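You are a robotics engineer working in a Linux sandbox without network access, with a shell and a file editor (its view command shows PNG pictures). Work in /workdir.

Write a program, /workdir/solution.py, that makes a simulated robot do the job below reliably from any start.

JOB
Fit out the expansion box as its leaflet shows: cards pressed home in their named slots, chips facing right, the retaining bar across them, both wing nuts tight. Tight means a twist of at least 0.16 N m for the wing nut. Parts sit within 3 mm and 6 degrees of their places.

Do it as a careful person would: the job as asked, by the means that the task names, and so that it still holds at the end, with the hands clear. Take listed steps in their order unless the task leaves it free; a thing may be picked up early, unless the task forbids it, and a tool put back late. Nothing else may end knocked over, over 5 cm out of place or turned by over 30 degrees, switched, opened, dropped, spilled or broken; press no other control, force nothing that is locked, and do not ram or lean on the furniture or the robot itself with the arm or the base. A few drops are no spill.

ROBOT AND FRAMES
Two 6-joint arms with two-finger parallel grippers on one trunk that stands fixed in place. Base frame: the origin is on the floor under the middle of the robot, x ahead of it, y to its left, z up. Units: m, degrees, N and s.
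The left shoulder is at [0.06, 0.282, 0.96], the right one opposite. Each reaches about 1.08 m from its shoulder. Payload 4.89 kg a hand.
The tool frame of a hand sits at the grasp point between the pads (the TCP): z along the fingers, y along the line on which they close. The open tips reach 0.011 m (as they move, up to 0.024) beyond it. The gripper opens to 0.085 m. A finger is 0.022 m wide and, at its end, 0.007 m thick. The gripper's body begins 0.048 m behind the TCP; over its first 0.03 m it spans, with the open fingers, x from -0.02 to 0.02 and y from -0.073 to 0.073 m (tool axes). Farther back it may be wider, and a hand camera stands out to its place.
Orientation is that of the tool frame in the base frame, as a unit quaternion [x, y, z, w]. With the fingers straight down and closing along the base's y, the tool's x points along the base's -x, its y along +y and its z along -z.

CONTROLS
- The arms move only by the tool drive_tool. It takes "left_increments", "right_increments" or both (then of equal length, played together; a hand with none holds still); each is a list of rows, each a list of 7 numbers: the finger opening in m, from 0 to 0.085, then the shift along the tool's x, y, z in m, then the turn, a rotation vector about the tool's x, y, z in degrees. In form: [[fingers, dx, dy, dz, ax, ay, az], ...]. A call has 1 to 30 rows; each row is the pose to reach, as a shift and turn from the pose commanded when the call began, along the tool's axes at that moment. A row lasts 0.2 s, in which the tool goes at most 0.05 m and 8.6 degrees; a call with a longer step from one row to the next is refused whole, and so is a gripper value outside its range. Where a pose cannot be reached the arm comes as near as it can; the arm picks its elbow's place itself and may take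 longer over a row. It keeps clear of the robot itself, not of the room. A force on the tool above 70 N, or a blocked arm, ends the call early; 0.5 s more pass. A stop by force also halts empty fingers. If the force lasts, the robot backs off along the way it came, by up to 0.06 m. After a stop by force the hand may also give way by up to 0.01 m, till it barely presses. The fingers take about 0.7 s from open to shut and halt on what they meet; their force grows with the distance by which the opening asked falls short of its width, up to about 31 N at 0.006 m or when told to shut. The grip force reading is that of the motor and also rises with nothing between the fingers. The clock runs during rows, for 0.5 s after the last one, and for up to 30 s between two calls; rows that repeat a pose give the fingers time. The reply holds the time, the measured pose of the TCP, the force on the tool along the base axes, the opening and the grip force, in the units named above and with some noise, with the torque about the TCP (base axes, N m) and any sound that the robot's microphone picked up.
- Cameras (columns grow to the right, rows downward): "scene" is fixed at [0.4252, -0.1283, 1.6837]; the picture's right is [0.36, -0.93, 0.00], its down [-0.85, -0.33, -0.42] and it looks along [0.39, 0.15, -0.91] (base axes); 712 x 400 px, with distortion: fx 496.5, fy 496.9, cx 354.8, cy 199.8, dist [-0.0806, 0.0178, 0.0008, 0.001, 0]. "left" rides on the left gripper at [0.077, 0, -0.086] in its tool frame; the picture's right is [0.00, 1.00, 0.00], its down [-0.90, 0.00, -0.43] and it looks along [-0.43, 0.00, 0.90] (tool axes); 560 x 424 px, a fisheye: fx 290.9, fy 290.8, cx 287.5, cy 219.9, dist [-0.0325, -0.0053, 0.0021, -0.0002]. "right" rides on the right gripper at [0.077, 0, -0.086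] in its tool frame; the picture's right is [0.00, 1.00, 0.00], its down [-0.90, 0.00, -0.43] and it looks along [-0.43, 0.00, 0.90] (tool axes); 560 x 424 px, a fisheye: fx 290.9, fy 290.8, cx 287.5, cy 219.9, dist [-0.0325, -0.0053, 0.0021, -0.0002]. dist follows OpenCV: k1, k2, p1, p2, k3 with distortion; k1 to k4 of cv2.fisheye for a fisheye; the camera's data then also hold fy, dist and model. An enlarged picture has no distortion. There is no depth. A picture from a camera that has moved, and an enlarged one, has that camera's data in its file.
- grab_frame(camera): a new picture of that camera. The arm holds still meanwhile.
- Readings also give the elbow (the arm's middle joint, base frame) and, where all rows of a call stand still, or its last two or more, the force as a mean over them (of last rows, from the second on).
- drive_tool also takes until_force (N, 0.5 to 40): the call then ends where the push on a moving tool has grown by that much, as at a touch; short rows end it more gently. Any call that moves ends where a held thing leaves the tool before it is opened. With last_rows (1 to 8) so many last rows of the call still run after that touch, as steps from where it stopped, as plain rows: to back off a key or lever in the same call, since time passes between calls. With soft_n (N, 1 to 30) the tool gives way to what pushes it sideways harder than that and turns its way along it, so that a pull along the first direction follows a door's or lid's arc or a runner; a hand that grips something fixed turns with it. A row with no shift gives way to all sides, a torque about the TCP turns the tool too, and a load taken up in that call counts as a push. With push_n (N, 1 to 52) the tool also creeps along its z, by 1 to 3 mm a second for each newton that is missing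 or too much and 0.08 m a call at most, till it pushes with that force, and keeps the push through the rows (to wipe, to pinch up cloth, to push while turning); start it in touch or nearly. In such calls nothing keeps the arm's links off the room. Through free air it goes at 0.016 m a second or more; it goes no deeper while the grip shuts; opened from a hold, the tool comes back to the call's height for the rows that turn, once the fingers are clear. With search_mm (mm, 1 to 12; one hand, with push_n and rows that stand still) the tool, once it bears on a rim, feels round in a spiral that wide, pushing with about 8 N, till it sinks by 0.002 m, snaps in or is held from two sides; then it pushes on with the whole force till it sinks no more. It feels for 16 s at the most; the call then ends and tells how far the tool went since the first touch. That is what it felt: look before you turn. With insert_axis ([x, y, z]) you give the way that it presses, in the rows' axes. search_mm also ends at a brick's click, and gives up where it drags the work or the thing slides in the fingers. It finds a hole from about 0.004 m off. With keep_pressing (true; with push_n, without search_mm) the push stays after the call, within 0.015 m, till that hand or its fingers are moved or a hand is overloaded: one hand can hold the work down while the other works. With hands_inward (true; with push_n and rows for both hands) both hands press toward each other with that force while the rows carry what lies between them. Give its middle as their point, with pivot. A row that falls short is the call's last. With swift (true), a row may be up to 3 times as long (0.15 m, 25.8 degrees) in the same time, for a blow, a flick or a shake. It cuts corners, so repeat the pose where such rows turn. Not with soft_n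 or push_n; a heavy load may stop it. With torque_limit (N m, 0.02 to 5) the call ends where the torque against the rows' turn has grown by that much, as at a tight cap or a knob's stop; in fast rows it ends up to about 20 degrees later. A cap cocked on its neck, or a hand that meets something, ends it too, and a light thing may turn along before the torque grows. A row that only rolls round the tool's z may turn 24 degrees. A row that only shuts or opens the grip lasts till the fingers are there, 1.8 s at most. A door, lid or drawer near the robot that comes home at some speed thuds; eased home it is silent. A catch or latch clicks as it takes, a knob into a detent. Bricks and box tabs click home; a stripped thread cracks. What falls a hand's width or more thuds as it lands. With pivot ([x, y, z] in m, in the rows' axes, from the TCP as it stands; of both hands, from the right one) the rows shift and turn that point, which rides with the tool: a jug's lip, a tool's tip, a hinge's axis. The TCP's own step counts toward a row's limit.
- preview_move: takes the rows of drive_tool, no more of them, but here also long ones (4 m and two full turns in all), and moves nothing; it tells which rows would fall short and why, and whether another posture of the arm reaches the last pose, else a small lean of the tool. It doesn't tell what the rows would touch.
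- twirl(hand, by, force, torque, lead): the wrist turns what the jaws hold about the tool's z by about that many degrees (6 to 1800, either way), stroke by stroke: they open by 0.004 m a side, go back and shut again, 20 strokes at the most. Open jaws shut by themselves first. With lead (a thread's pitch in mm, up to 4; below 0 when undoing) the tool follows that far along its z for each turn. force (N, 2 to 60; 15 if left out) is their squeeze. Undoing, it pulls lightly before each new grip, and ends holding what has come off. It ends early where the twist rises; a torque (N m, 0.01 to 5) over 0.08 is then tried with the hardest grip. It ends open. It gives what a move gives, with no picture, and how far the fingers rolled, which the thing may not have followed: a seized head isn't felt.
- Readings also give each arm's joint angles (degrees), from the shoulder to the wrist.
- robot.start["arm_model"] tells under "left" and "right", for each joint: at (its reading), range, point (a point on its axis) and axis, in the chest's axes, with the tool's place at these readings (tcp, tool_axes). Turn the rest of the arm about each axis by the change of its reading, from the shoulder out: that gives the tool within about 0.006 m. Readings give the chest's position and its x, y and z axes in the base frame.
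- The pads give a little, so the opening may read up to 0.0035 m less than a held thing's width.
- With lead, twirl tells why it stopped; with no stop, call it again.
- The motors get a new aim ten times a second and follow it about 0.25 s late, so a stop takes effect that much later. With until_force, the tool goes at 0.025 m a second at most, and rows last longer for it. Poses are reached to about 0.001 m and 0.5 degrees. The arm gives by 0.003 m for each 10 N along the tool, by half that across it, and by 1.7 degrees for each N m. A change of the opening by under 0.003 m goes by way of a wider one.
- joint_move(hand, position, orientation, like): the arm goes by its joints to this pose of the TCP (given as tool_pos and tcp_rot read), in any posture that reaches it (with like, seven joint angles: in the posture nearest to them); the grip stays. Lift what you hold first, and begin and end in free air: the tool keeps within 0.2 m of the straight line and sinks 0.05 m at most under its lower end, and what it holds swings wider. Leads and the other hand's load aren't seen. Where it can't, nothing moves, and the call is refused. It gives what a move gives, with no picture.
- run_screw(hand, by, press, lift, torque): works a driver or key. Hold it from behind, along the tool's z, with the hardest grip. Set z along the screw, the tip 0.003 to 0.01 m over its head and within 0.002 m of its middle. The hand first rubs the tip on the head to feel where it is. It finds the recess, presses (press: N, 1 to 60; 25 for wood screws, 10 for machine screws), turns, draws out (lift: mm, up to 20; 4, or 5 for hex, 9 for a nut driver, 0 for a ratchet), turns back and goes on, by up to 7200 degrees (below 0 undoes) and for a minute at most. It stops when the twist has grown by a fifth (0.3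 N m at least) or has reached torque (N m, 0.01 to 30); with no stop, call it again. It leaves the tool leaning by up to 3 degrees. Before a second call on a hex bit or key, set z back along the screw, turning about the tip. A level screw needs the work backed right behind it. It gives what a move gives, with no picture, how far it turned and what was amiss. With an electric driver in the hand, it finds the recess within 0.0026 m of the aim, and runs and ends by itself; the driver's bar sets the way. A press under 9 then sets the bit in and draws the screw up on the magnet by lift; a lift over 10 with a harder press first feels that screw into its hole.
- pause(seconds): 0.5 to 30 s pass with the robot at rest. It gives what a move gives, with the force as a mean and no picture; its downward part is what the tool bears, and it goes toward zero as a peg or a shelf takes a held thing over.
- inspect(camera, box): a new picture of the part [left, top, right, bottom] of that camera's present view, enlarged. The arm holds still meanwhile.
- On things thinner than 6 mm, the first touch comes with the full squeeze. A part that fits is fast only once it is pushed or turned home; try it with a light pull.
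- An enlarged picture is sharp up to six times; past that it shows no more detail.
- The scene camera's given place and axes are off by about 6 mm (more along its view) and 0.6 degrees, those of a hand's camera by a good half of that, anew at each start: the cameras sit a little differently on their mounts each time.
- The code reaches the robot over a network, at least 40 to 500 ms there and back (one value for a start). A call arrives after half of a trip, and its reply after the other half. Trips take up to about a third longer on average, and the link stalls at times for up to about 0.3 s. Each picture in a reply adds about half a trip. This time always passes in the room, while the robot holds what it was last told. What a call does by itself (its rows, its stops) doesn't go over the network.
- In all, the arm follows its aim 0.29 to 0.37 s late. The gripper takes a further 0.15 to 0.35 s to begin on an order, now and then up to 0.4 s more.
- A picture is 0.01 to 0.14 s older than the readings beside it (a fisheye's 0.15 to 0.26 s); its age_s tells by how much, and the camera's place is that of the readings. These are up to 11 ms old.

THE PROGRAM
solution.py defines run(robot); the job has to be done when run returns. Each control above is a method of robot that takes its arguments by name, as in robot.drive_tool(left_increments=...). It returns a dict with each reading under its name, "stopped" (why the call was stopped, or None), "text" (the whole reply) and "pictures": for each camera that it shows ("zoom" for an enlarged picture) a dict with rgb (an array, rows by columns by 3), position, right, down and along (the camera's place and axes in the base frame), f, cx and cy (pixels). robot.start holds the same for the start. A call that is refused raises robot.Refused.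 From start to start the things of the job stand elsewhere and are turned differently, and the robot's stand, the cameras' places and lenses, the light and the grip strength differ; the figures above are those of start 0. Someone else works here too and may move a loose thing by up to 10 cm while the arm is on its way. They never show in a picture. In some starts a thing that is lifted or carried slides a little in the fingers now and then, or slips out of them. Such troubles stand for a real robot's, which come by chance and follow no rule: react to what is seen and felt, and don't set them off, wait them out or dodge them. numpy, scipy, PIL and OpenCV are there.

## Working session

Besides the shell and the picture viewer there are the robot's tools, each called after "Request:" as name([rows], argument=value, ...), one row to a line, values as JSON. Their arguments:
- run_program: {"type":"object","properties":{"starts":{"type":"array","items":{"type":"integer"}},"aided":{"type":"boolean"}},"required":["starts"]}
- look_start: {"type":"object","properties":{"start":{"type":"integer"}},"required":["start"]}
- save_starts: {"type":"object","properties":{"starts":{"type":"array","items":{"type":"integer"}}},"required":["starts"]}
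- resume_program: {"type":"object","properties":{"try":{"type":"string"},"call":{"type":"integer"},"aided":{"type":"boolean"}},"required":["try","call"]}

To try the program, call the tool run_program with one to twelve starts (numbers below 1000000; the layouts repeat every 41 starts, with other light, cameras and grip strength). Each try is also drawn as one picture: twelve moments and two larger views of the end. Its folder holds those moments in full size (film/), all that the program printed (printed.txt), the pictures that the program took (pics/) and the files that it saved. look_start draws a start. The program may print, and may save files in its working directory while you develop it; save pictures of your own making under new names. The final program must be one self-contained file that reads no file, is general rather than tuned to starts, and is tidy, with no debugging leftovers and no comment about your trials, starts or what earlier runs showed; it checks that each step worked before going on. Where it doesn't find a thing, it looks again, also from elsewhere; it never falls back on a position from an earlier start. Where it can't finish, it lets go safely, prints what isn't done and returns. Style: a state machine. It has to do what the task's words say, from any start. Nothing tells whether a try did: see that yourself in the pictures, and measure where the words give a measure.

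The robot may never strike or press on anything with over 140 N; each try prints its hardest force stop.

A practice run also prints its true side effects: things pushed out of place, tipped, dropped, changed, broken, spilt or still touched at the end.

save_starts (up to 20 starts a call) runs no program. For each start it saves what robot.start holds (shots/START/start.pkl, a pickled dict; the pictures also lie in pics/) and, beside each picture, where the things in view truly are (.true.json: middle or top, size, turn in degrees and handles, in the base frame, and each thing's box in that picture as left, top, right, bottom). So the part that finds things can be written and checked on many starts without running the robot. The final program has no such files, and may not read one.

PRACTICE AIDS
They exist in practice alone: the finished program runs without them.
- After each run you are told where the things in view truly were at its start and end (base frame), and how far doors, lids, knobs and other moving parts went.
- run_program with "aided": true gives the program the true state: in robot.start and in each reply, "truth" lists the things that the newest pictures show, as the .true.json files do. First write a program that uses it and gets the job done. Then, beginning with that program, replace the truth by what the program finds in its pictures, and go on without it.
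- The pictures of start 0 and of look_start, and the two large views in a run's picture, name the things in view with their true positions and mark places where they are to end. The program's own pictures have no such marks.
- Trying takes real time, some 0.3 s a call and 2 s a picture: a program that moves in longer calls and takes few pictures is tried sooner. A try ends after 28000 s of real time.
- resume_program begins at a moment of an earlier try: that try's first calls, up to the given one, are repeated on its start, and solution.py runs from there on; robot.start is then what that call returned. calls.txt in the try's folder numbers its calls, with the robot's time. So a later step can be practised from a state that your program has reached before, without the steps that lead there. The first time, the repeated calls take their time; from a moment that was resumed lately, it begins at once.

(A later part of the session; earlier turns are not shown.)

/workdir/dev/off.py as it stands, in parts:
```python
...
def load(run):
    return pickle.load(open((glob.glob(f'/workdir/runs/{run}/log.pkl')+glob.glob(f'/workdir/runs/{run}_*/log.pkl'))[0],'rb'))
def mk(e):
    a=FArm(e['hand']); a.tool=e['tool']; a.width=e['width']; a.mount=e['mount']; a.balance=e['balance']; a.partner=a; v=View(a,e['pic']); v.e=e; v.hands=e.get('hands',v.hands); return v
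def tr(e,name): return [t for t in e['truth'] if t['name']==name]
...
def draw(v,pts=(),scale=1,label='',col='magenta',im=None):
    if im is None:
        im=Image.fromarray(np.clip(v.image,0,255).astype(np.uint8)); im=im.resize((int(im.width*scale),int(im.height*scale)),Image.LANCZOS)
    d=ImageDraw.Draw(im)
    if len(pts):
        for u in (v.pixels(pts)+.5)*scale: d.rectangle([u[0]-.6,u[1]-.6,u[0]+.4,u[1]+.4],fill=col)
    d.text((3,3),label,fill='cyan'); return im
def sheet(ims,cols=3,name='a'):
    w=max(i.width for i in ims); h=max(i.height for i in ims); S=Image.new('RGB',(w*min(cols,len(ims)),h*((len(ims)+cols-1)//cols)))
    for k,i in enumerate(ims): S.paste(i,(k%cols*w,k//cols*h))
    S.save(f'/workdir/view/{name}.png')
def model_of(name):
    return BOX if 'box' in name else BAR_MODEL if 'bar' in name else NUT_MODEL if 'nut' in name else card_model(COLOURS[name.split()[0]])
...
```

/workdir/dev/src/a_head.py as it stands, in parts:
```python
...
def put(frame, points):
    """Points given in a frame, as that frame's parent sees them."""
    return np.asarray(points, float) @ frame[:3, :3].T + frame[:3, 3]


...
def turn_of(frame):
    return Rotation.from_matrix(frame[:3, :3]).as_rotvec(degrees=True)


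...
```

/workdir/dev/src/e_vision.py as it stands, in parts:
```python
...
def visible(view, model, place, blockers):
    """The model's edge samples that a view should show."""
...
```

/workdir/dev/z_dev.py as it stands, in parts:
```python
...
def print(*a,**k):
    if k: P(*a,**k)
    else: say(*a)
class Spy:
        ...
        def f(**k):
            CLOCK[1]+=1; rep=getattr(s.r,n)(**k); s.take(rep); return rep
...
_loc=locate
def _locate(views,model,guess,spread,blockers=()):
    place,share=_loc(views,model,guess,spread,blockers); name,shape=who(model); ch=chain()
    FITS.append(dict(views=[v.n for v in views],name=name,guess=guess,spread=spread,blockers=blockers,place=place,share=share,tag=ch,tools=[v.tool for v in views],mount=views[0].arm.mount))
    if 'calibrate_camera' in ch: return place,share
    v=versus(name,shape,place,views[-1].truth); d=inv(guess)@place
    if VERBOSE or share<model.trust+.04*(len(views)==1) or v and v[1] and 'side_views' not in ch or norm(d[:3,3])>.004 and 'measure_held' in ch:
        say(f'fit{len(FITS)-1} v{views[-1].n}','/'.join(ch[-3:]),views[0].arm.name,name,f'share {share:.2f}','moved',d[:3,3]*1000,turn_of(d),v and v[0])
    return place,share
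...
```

Request:
run_program(starts=[3,11,20,37,5,9,12,16], aided=true)

```text
start 3: the program ran to its end; ended at 640 s after 459 calls; force stops 0; side effects: none; picture: runs/032_start3/film.png
truly, at the start (base frame, m): expansion box middle [0.799, -0.015, 0.8], turned -97.0 degrees; retaining bar middle [0.776, 0.179, 0.759], turned 4.0 degrees; memory card middle [0.801, -0.34, 0.788], turned -86.0 degrees; video card middle [0.793, -0.23, 0.788], turned 94.0 degrees; sound card middle [0.803, -0.376, 0.788], turned -86.0 degrees; disk card middle [0.795, -0.268, 0.788], turned -86.0 degrees; printer card middle [0.798, -0.302, 0.788], turned 94.0 degrees; wing nut middle [0.782, 0.342, 0.748], turned 32.0 degrees; wing nut middle [0.979, 0.222, 0.748], turned 35.0 degrees; bar rest middle [0.776, 0.179, 0.747], turned -86.0 degrees; card holder middle [0.798, -0.303, 0.752], turned -86.0 degrees; expansion box leaflet middle [0.968, -0.065, 0.889], turned -90.0 degrees; microswitch middle [0.583, -0.69, 0.745], turned 70.0 degrees
truly, at the end (base frame, m): expansion box middle [0.799, -0.015, 0.8], turned -97.0 degrees; retaining bar middle [0.803, 0.013, 0.848], turned -82.0 degrees; memory card middle [0.816, 0.056, 0.801], turned -96.0 degrees; video card middle [0.812, 0.02, 0.801], turned -97.0 degrees; sound card middle [0.808, -0.015, 0.801], turned -97.0 degrees; disk card middle [0.804, -0.051, 0.801], turned -96.0 degrees; printer card middle [0.799, -0.087, 0.801], turned -97.0 degrees; wing nut middle [0.782, 0.342, 0.748], turned 32.0 degrees; wing nut middle [0.979, 0.222, 0.748], turned 35.0 degrees; folded club t-shirt middle [0.532, 0.588, 0.771], turned -89.0 degrees; folded club t-shirt middle [0.535, 0.592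, 0.75], turned -91.0 degrees
8 troubles; left: ['retaining bar', 'left wing nut', 'right wing nut'] [639.8, 459] 108 views 544s real

start 11: the program ran to its end; ended at 636 s after 441 calls; force stops 0; side effects: none; picture: runs/032_start11/film.png
truly, at the start (base frame, m): expansion box middle [0.789, 0.1, 0.8], turned -65.0 degrees; retaining bar middle [0.812, 0.352, 0.759], turned -10.0 degrees; memory card middle [0.792, -0.234, 0.788], turned -84.0 degrees; video card middle [0.781, -0.124, 0.788], turned 96.0 degrees; sound card middle [0.796, -0.27, 0.788], turned -84.0 degrees; disk card middle [0.785, -0.162, 0.788], turned -84.0 degrees; printer card middle [0.788, -0.196, 0.788], turned 96.0 degrees; wing nut middle [0.743, 0.432, 0.748], turned -69.0 degrees; wing nut middle [0.983, 0.366, 0.748], turned 23.0 degrees; card holder middle [0.789, -0.197, 0.752], turned -84.0 degrees
truly, at the end (base frame, m): expansion box middle [0.789, 0.1, 0.8], turned -65.0 degrees; retaining bar middle [0.797, 0.103, 0.849], turned 115.0 degrees; memory card middle [0.766, 0.168, 0.801], turned -65.0 degrees; video card middle [0.781, 0.136, 0.801], turned -65.0 degrees; sound card middle [0.797, 0.103, 0.801], turned -64.0 degrees; disk card middle [0.812, 0.071, 0.801], turned -65.0 degrees; printer card middle [0.827, 0.038, 0.801], turned -65.0 degrees; wing nut middle [0.743, 0.432, 0.748], turned -69.0 degrees; wing nut middle [0.983, 0.366, 0.748], turned 23.0 degrees; microswitch middle [0.583, -0.54, 0.745], turned 70.0 degrees; microswitch middle [0.574, -0.609, 0.745], turned -165.0 degrees; microswitch middle [0.635, -0.601, 0.745], turned 10.0 degrees
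8 troubles; left: ['left wing nut', 'right wing nut'] [635.9, 441] 105 views 532s real

start 20: the program ran to its end; ended at 800 s after 590 calls; force stops 0; side effects: none; picture: runs/032_start20/film.png
truly, at the start (base frame, m): expansion box middle [0.684, -0.06, 0.8], turned -93.0 degrees; retaining bar middle [0.74, 0.127, 0.759], turned 4.0 degrees; memory card middle [0.699, -0.407, 0.788], turned -76.0 degrees; video card middle [0.672, -0.3, 0.788], turned 104.0 degrees; sound card middle [0.708, -0.442, 0.788], turned -76.0 degrees; disk card middle [0.681, -0.337, 0.788], turned -76.0 degrees; printer card middle [0.69, -0.37, 0.788], turned 104.0 degrees; wing nut middle [0.7, 0.278, 0.748], turned -3.0 degrees; wing nut middle [0.853, 0.189, 0.748], turned 159.0 degrees; bar rest middle [0.74, 0.127, 0.747], turned -86.0 degrees; card holder middle [0.69, -0.371, 0.752], turned -76.0 degrees; expansion box leaflet middle [0.877, -0.225, 0.889], turned -93.0 degrees
truly, at the end (base frame, m): expansion box middle [0.684, -0.06, 0.8], turned -93.0 degrees; retaining bar middle [0.693, -0.06, 0.849], turned -93.0 degrees; memory card middle [0.697, 0.011, 0.801], turned -93.0 degrees; video card middle [0.694, -0.025, 0.801], turned -94.0 degrees; sound card middle [0.692, -0.061, 0.801], turned -93.0 degrees; disk card middle [0.69, -0.096, 0.801], turned -93.0 degrees; printer card middle [0.821, -0.36, 0.783], turned 177.0 degrees; wing nut middle [0.686, -0.164, 0.867], turned -168.0 degrees; wing nut middle [0.698, 0.043, 0.867], turned 27.0 degrees; folded club t-shirt middle [0.432, 0.538, 0.771], turned -89.0 degrees; folded club t-shirt middle [0.435, 0.542, 0.75], turned -91.0 degrees; microswitch middle [0.483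, -0.74, 0.745], turned 70.0 degrees
6 troubles; left: [] [799.8, 590] 123 views 642s real

start 37: the program ran to its end; ended at 628 s after 428 calls; force stops 0; side effects: xb bar on the floor; picture: runs/032_start37/film.png
truly, at the start (base frame, m): expansion box middle [0.776, 0.096, 0.8], turned -91.0 degrees; retaining bar middle [0.798, 0.277, 0.759], turned -12.0 degrees; memory card middle [0.79, -0.193, 0.788], turned -89.0 degrees; video card middle [0.787, -0.082, 0.788], turned 91.0 degrees; sound card middle [0.79, -0.229, 0.788], turned -89.0 degrees; disk card middle [0.788, -0.121, 0.788], turned -89.0 degrees; printer card middle [0.789, -0.154, 0.788], turned 91.0 degrees; wing nut middle [0.77, 0.409, 0.748], turned 170.0 degrees; wing nut middle [0.957, 0.448, 0.748], turned 177.0 degrees; bar rest middle [0.798, 0.277, 0.747], turned -102.0 degrees; card holder middle [0.789, -0.156, 0.752], turned -89.0 degrees; expansion box leaflet middle [0.984, 0.064, 0.889], turned -89.0 degrees; microswitch middle [0.583, -0.54, 0.745], turned 70.0 degrees
truly, at the end (base frame, m): expansion box middle [0.775, 0.096, 0.8], turned -91.0 degrees; retaining bar middle [0.222, 0.46, 0.01], turned -16.0 degrees; memory card middle [0.785, 0.168, 0.801], turned -91.0 degrees; video card middle [0.785, 0.132, 0.801], turned -90.0 degrees; sound card middle [0.784, 0.096, 0.801], turned -91.0 degrees; disk card middle [0.783, 0.06, 0.801], turned -90.0 degrees; printer card middle [0.783, 0.024, 0.801], turned -91.0 degrees; wing nut middle [0.77, 0.409, 0.748], turned 170.0 degrees; wing nut middle [0.957, 0.448, 0.748], turned 177.0 degrees; microswitch middle [0.583, -0.54, 0.745], turned 70.0 degrees; microswitch middle [0.574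, -0.609, 0.745], turned -165.0 degrees; microswitch middle [0.635, -0.601, 0.745], turned 10.0 degrees
7 troubles; left: ['retaining bar', 'left wing nut', 'right wing nut'] [628.0, 428] 102 views 517s real

start 5: the program ran to its end; ended at 583 s after 384 calls; force stops 0; side effects: none; picture: runs/032_start5/film.png
truly, at the start (base frame, m): expansion box middle [0.712, 0.066, 0.8], turned -87.0 degrees; retaining bar middle [0.764, 0.288, 0.759], turned -5.0 degrees; memory card middle [0.8, -0.25, 0.788], turned -77.0 degrees; video card middle [0.775, -0.142, 0.788], turned 103.0 degrees; sound card middle [0.807, -0.285, 0.788], turned -77.0 degrees; disk card middle [0.784, -0.18, 0.788], turned -77.0 degrees; printer card middle [0.791, -0.212, 0.788], turned 103.0 degrees; wing nut middle [0.788, 0.44, 0.748], turned 0.0 degrees; wing nut middle [0.699, 0.42, 0.748], turned 35.0 degrees; card holder middle [0.791, -0.214, 0.752], turned -77.0 degrees; bar rest middle [0.764, 0.288, 0.747], turned -95.0 degrees; expansion box leaflet middle [0.94, 0.04, 0.889], turned -89.0 degrees
truly, at the end (base frame, m): expansion box middle [0.712, 0.066, 0.8], turned -87.0 degrees; retaining bar middle [0.759, 0.208, 0.744], turned -28.0 degrees; memory card middle [0.716, 0.138, 0.801], turned -87.0 degrees; video card middle [0.718, 0.102, 0.801], turned -87.0 degrees; sound card middle [0.72, 0.066, 0.801], turned -87.0 degrees; disk card middle [0.722, 0.031, 0.801], turned -86.0 degrees; printer card middle [0.725, -0.005, 0.801], turned -87.0 degrees; wing nut middle [0.788, 0.44, 0.748], turned 0.0 degrees; wing nut middle [0.699, 0.42, 0.748], turned 35.0 degrees; folded club t-shirt middle [0.482, 0.688, 0.771], turned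 -89.0 degrees; folded club t-shirt middle [0.485, 0.692, 0.75], turned -91.0 degrees; microswitch middle [0.533, -0.59, 0.745], turned 70.0 degrees; microswitch middle [0.524, -0.659, 0.745], turned -165.0 degrees
7 troubles; left: ['retaining bar', 'left wing nut', 'right wing nut'] [583.4, 384] 94 views 526s real

start 9: the program ran to its end; ended at 667 s after 395 calls; force stops 0; side effects: none; picture: runs/032_start9/film.png
truly, at the start (base frame, m): expansion box middle [0.763, -0.102, 0.8], turned -82.0 degrees; retaining bar middle [0.826, 0.115, 0.759], turned -4.0 degrees; memory card middle [0.823, -0.433, 0.788], turned -88.0 degrees; video card middle [0.818, -0.322, 0.788], turned 92.0 degrees; sound card middle [0.825, -0.469, 0.788], turned -88.0 degrees; disk card middle [0.82, -0.361, 0.788], turned -88.0 degrees; printer card middle [0.822, -0.394, 0.788], turned 92.0 degrees; wing nut middle [0.867, 0.186, 0.748], turned -161.0 degrees; wing nut middle [0.942, 0.244, 0.748], turned -115.0 degrees; card holder middle [0.822, -0.395, 0.752], turned -88.0 degrees; bar rest middle [0.826, 0.115, 0.747], turned -94.0 degrees; expansion box leaflet middle [0.984, -0.153, 0.889], turned -93.0 degrees; microswitch middle [0.583, -0.74, 0.745], turned 70.0 degrees
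truly, at the end (base frame, m): expansion box middle [0.763, -0.102, 0.8], turned -82.0 degrees; retaining bar middle [0.809, -0.053, 0.84], turned -79.0 degrees; memory card middle [0.761, -0.03, 0.801], turned -82.0 degrees; video card middle [0.766, -0.065, 0.801], turned -82.0 degrees; sound card middle [0.771, -0.101, 0.801], turned -82.0 degrees; disk card middle [0.776, -0.137, 0.801], turned -82.0 degrees; printer card middle [0.782, -0.172, 0.801], turned -82.0 degrees; wing nut middle [0.867, 0.186, 0.748], turned -161.0 degrees; wing nut middle [0.942, 0.244, 0.748], turned -115.0 degrees; folded club t-shirt middle [0.532, 0.538, 0.771], turned -89.0 degrees; folded club t-shirt middle [0.535, 0.542, 0.75], turned -91.0 degrees; microswitch middle [0.583, -0.74, 0.745], turned 70.0 degrees
7 troubles; left: ['retaining bar', 'left wing nut', 'right wing nut'] [666.9, 395] 90 views 500s real

start 12: the program ran to its end; ended at 716 s after 505 calls; force stops 0; side effects: none; picture: runs/032_start12/film.png
truly, at the start (base frame, m): expansion box middle [0.858, -0.084, 0.8], turned -101.0 degrees; retaining bar middle [0.858, 0.107, 0.759], turned -11.0 degrees; memory card middle [0.813, -0.406, 0.788], turned -99.0 degrees; video card middle [0.829, -0.297, 0.788], turned 81.0 degrees; sound card middle [0.807, -0.442, 0.788], turned -99.0 degrees; disk card middle [0.824, -0.335, 0.788], turned -99.0 degrees; printer card middle [0.819, -0.368, 0.788], turned 81.0 degrees; wing nut middle [0.837, 0.265, 0.748], turned -65.0 degrees; wing nut middle [0.889, 0.182, 0.748], turned 58.0 degrees; bar rest middle [0.858, 0.107, 0.747], turned -101.0 degrees; card holder middle [0.818, -0.37, 0.752], turned -99.0 degrees; expansion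 box leaflet middle [1.041, -0.066, 0.889], turned -89.0 degrees
truly, at the end (base frame, m): expansion box middle [0.857, -0.084, 0.8], turned -101.0 degrees; retaining bar middle [0.866, -0.085, 0.849], turned 79.0 degrees; memory card middle [0.88, -0.015, 0.801], turned -101.0 degrees; video card middle [0.873, -0.05, 0.801], turned -101.0 degrees; sound card middle [0.866, -0.085, 0.801], turned -101.0 degrees; disk card middle [0.858, -0.121, 0.801], turned -101.0 degrees; printer card middle [0.852, -0.156, 0.801], turned -101.0 degrees; wing nut middle [0.886, 0.017, 0.867], turned -160.0 degrees; wing nut middle [0.889, 0.111, 0.753], turned 80.0 degrees; folded club t-shirt middle [0.582, 0.538, 0.771], turned -89.0 degrees; folded club t-shirt middle [0.585, 0.542, 0.75], turned -91.0 degrees
10 troubles; left: ['right wing nut'] [716.1, 505] 116 views 573s real

start 16: the program ran to its end; ended at 573 s after 386 calls; force stops 0; side effects: xb bar on the floor; picture: runs/032_start16/film.png
truly, at the start (base frame, m): expansion box middle [0.783, -0.029, 0.8], turned -89.0 degrees; retaining bar middle [0.803, 0.155, 0.759], turned -1.0 degrees; memory card middle [0.85, -0.316, 0.788], turned -80.0 degrees; video card middle [0.831, -0.207, 0.788], turned 100.0 degrees; sound card middle [0.857, -0.351, 0.788], turned -80.0 degrees; disk card middle [0.838, -0.245, 0.788], turned -80.0 degrees; printer card middle [0.844, -0.278, 0.788], turned 100.0 degrees; wing nut middle [0.769, 0.227, 0.748], turned 16.0 degrees; wing nut middle [0.983, 0.166, 0.748], turned -49.0 degrees; bar rest middle [0.803, 0.155, 0.747], turned -91.0 degrees; card holder middle [0.844, -0.279, 0.752], turned -80.0 degrees
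truly, at the end (base frame, m): expansion box middle [0.783, -0.029, 0.8], turned -89.0 degrees; retaining bar middle [0.224, 0.278, 0.004], turned 172.0 degrees; memory card middle [0.79, 0.043, 0.801], turned -89.0 degrees; video card middle [0.791, 0.007, 0.801], turned -89.0 degrees; sound card middle [0.792, -0.029, 0.801], turned -89.0 degrees; disk card middle [0.792, -0.065, 0.801], turned -89.0 degrees; printer card middle [0.793, -0.101, 0.801], turned -89.0 degrees; wing nut middle [0.769, 0.227, 0.748], turned 16.0 degrees; wing nut middle [0.983, 0.166, 0.748], turned -49.0 degrees; folded club t-shirt middle [0.532, 0.588, 0.771], turned -89.0 degrees; folded club t-shirt middle [0.535, 0.592, 0.75], turned -91.0 degrees
7 troubles; left: ['retaining bar', 'left wing nut', 'right wing nut'] [573.3, 386] 94 views 483s real
```

```bash
cd /workdir/runs && for s in 3 11 20 37 5 9 12 16; do echo "=== $s"; cut -c1-210 032_start$s/dev.txt | grep -E 'TROUBLE|LYING|SKIP|stopped|heard|short|Trace|Error' | tail -14; done
```

```text
=== 3
222s c161 TROUBLE press_card the video card missed its guides
510s c385 TROUBLE carry DROPPED on purpose
560s c416 TROUBLE pick no hand can grasp the retaining bar
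575s c424 TROUBLE pick no hand can grasp the retaining bar
588s c432 TROUBLE pick no hand can grasp the retaining bar
602s c440 TROUBLE pick no hand can grasp the retaining bar
615s c448 TROUBLE pick no hand can grasp the retaining bar
629s c456 TROUBLE pick no hand can grasp the retaining bar
=== 11
490s c336 heard: thud
490s c336 TROUBLE carry DROPPED on purpose
570s c390 TROUBLE pick no hand can grasp the left wing nut
580s c398 TROUBLE pick no hand can grasp the left wing nut
590s c406 TROUBLE pick no hand can grasp the left wing nut
600s c414 TROUBLE pick no hand can grasp the left wing nut
609s c422 TROUBLE pick no hand can grasp the left wing nut
619s c430 TROUBLE pick no hand can grasp the left wing nut
628s c438 TROUBLE pick no hand can grasp the left wing nut
=== 20
379s c285 stopped: stopped in row 25 (right hand): the held thing left the tool; the commanded pose is now the measured one
379s c285 TROUBLE carry the printer card slipped out of the right hand
465s c346 LYING 82 {'name': 'printer card', 'centre': [0.821, -0.36, 0.783], 'size': [0.012, 0.11, 0.086], 'yaw': 177.0, 'tilt': 162, 'foot_top_z': [0.74, 0.826]}
478s c358 SKIPPED printer card
478s c358 TROUBLE find_part the printer card is not to be found
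513s c382 TROUBLE carry DROPPED on purpose
607s c454 heard: thud
607s c454 TROUBLE carry DROPPED on purpose
627s c466 TROUBLE pick the left wing nut is not where it was
726s c537 heard: thud
726s c537 TROUBLE carry DROPPED on purpose
=== 37
498s c337 TROUBLE carry DROPPED on purpose
499s c338 heard: thud, thud
522s c356 TROUBLE pick no hand can grasp the retaining bar
575s c393 TROUBLE pick no hand can grasp the retaining bar
586s c401 TROUBLE pick no hand can grasp the retaining bar
597s c409 TROUBLE pick no hand can grasp the retaining bar
609s c417 TROUBLE pick no hand can grasp the retaining bar
619s c425 TROUBLE pick no hand can grasp the retaining bar
=== 5
450s c312 TROUBLE carry DROPPED on purpose
488s c340 TROUBLE pick no hand can grasp the retaining bar
505s c349 TROUBLE pick no hand can grasp the retaining bar
521s c357 TROUBLE pick no hand can grasp the retaining bar
537s c365 TROUBLE pick no hand can grasp the retaining bar
553s c373 TROUBLE pick no hand can grasp the retaining bar
570s c381 TROUBLE pick no hand can grasp the retaining bar
=== 9
569s c340 TROUBLE carry DROPPED on purpose
581s c349 TROUBLE pick no hand can grasp the retaining bar
600s c360 TROUBLE pick no hand can grasp the retaining bar
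614s c368 TROUBLE pick no hand can grasp the retaining bar
628s c376 TROUBLE pick no hand can grasp the retaining bar
643s c384 TROUBLE pick no hand can grasp the retaining bar
657s c392 TROUBLE pick no hand can grasp the retaining bar
=== 12
446s c315 TROUBLE carry DROPPED on purpose
543s c380 TROUBLE pick the left wing nut is not where it was
581s c405 heard: thud
581s c405 TROUBLE carry DROPPED on purpose
647s c454 TROUBLE pick no hand can grasp the right wing nut
658s c462 TROUBLE pick no hand can grasp the right wing nut
667s c470 TROUBLE pick no hand can grasp the right wing nut
678s c478 TROUBLE pick no hand can grasp the right wing nut
688s c486 TROUBLE pick no hand can grasp the right wing nut
698s c494 TROUBLE pick no hand can grasp the right wing nut
708s c502 TROUBLE pick no hand can grasp the right wing nut
=== 16
446s c313 TROUBLE carry DROPPED on purpose
447s c314 heard: thud
498s c343 TROUBLE pick no hand can grasp the retaining bar
514s c351 TROUBLE pick no hand can grasp the retaining bar
527s c359 TROUBLE pick no hand can grasp the retaining bar
538s c367 TROUBLE pick no hand can grasp the retaining bar
550s c375 TROUBLE pick no hand can grasp the retaining bar
563s c383 TROUBLE pick no hand can grasp the retaining bar
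```

```bash
cd /workdir/dev && cat > t7.py <<'E'
from off import *
ims=[]
for s,name in ((3,'retaining bar'),(37,'retaining bar'),(5,'retaining bar'),(9,'retaining bar'),(16,'retaining bar'),(12,'wing nut')):
    L,F=load(f'032_start{s}')
    k=max(i for i,f in enumerate(F) if f['name']==name and f['share']>model_of(name).trust); f=F[k]
    e=L[f['views'][-1]]; v=mk(e); m=model_of(name)
    print(s,k,f['tag'][-3:],f['place'][:3,3],turn_of(f['place']),f['share'],[(t['centre'],t['yaw'],t['tilt']) for t in tr(e,name)])
    ims.append(draw(v,put(f['place'],visible(v,m,f['place'],f['blockers'])[:,0]),1,f"{s} f{k} {f['share']:.2f}"))
sheet(ims,3)
E
python3 t7.py
```

```text
3 82 ['search', 'examine_bar', 'measure'] [ 0.9214 -0.1516  0.7636] [-0.1357  0.3259 90.4271] 0.93 [([0.803, 0.013, 0.848], -82.0, 0)]
37 74 ['search', 'examine_bar', 'measure'] [ 0.9373 -0.0156  0.7611] [-1.2368  0.5568 89.8895] 0.9230769230769231 [([0.222, 0.46, 0.01], -16.0, 90)]
5 68 ['search', 'examine_bar', 'measure'] [0.8921 0.0338 0.7617] [-0.5764  0.1196 91.0466] 0.8796296296296297 [([0.759, 0.208, 0.744], -28.0, 0)]
9 65 ['search', 'examine_bar', 'measure'] [ 0.9393 -0.0548  0.7613] [ 0.7684 -2.4949 88.9345] 0.9259259259259259 [([0.809, -0.053, 0.84], -79.0, 0)]
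16 68 ['search', 'examine_bar', 'measure'] [ 0.9355 -0.0901  0.7646] [-0.525  -0.2879 89.713 ] 0.8727272727272727 [([0.224, 0.278, 0.004], 172.0, 180)]
12 87 ['search', 'search', 'examine_nut'] [0.8909 0.1109 0.7396] [ 0.      0.     80.0661] 0.9754098360655737 [([0.886, 0.017, 0.867], -160.0, 0), ([0.889, 0.111, 0.753], 80.0, 0)]
```

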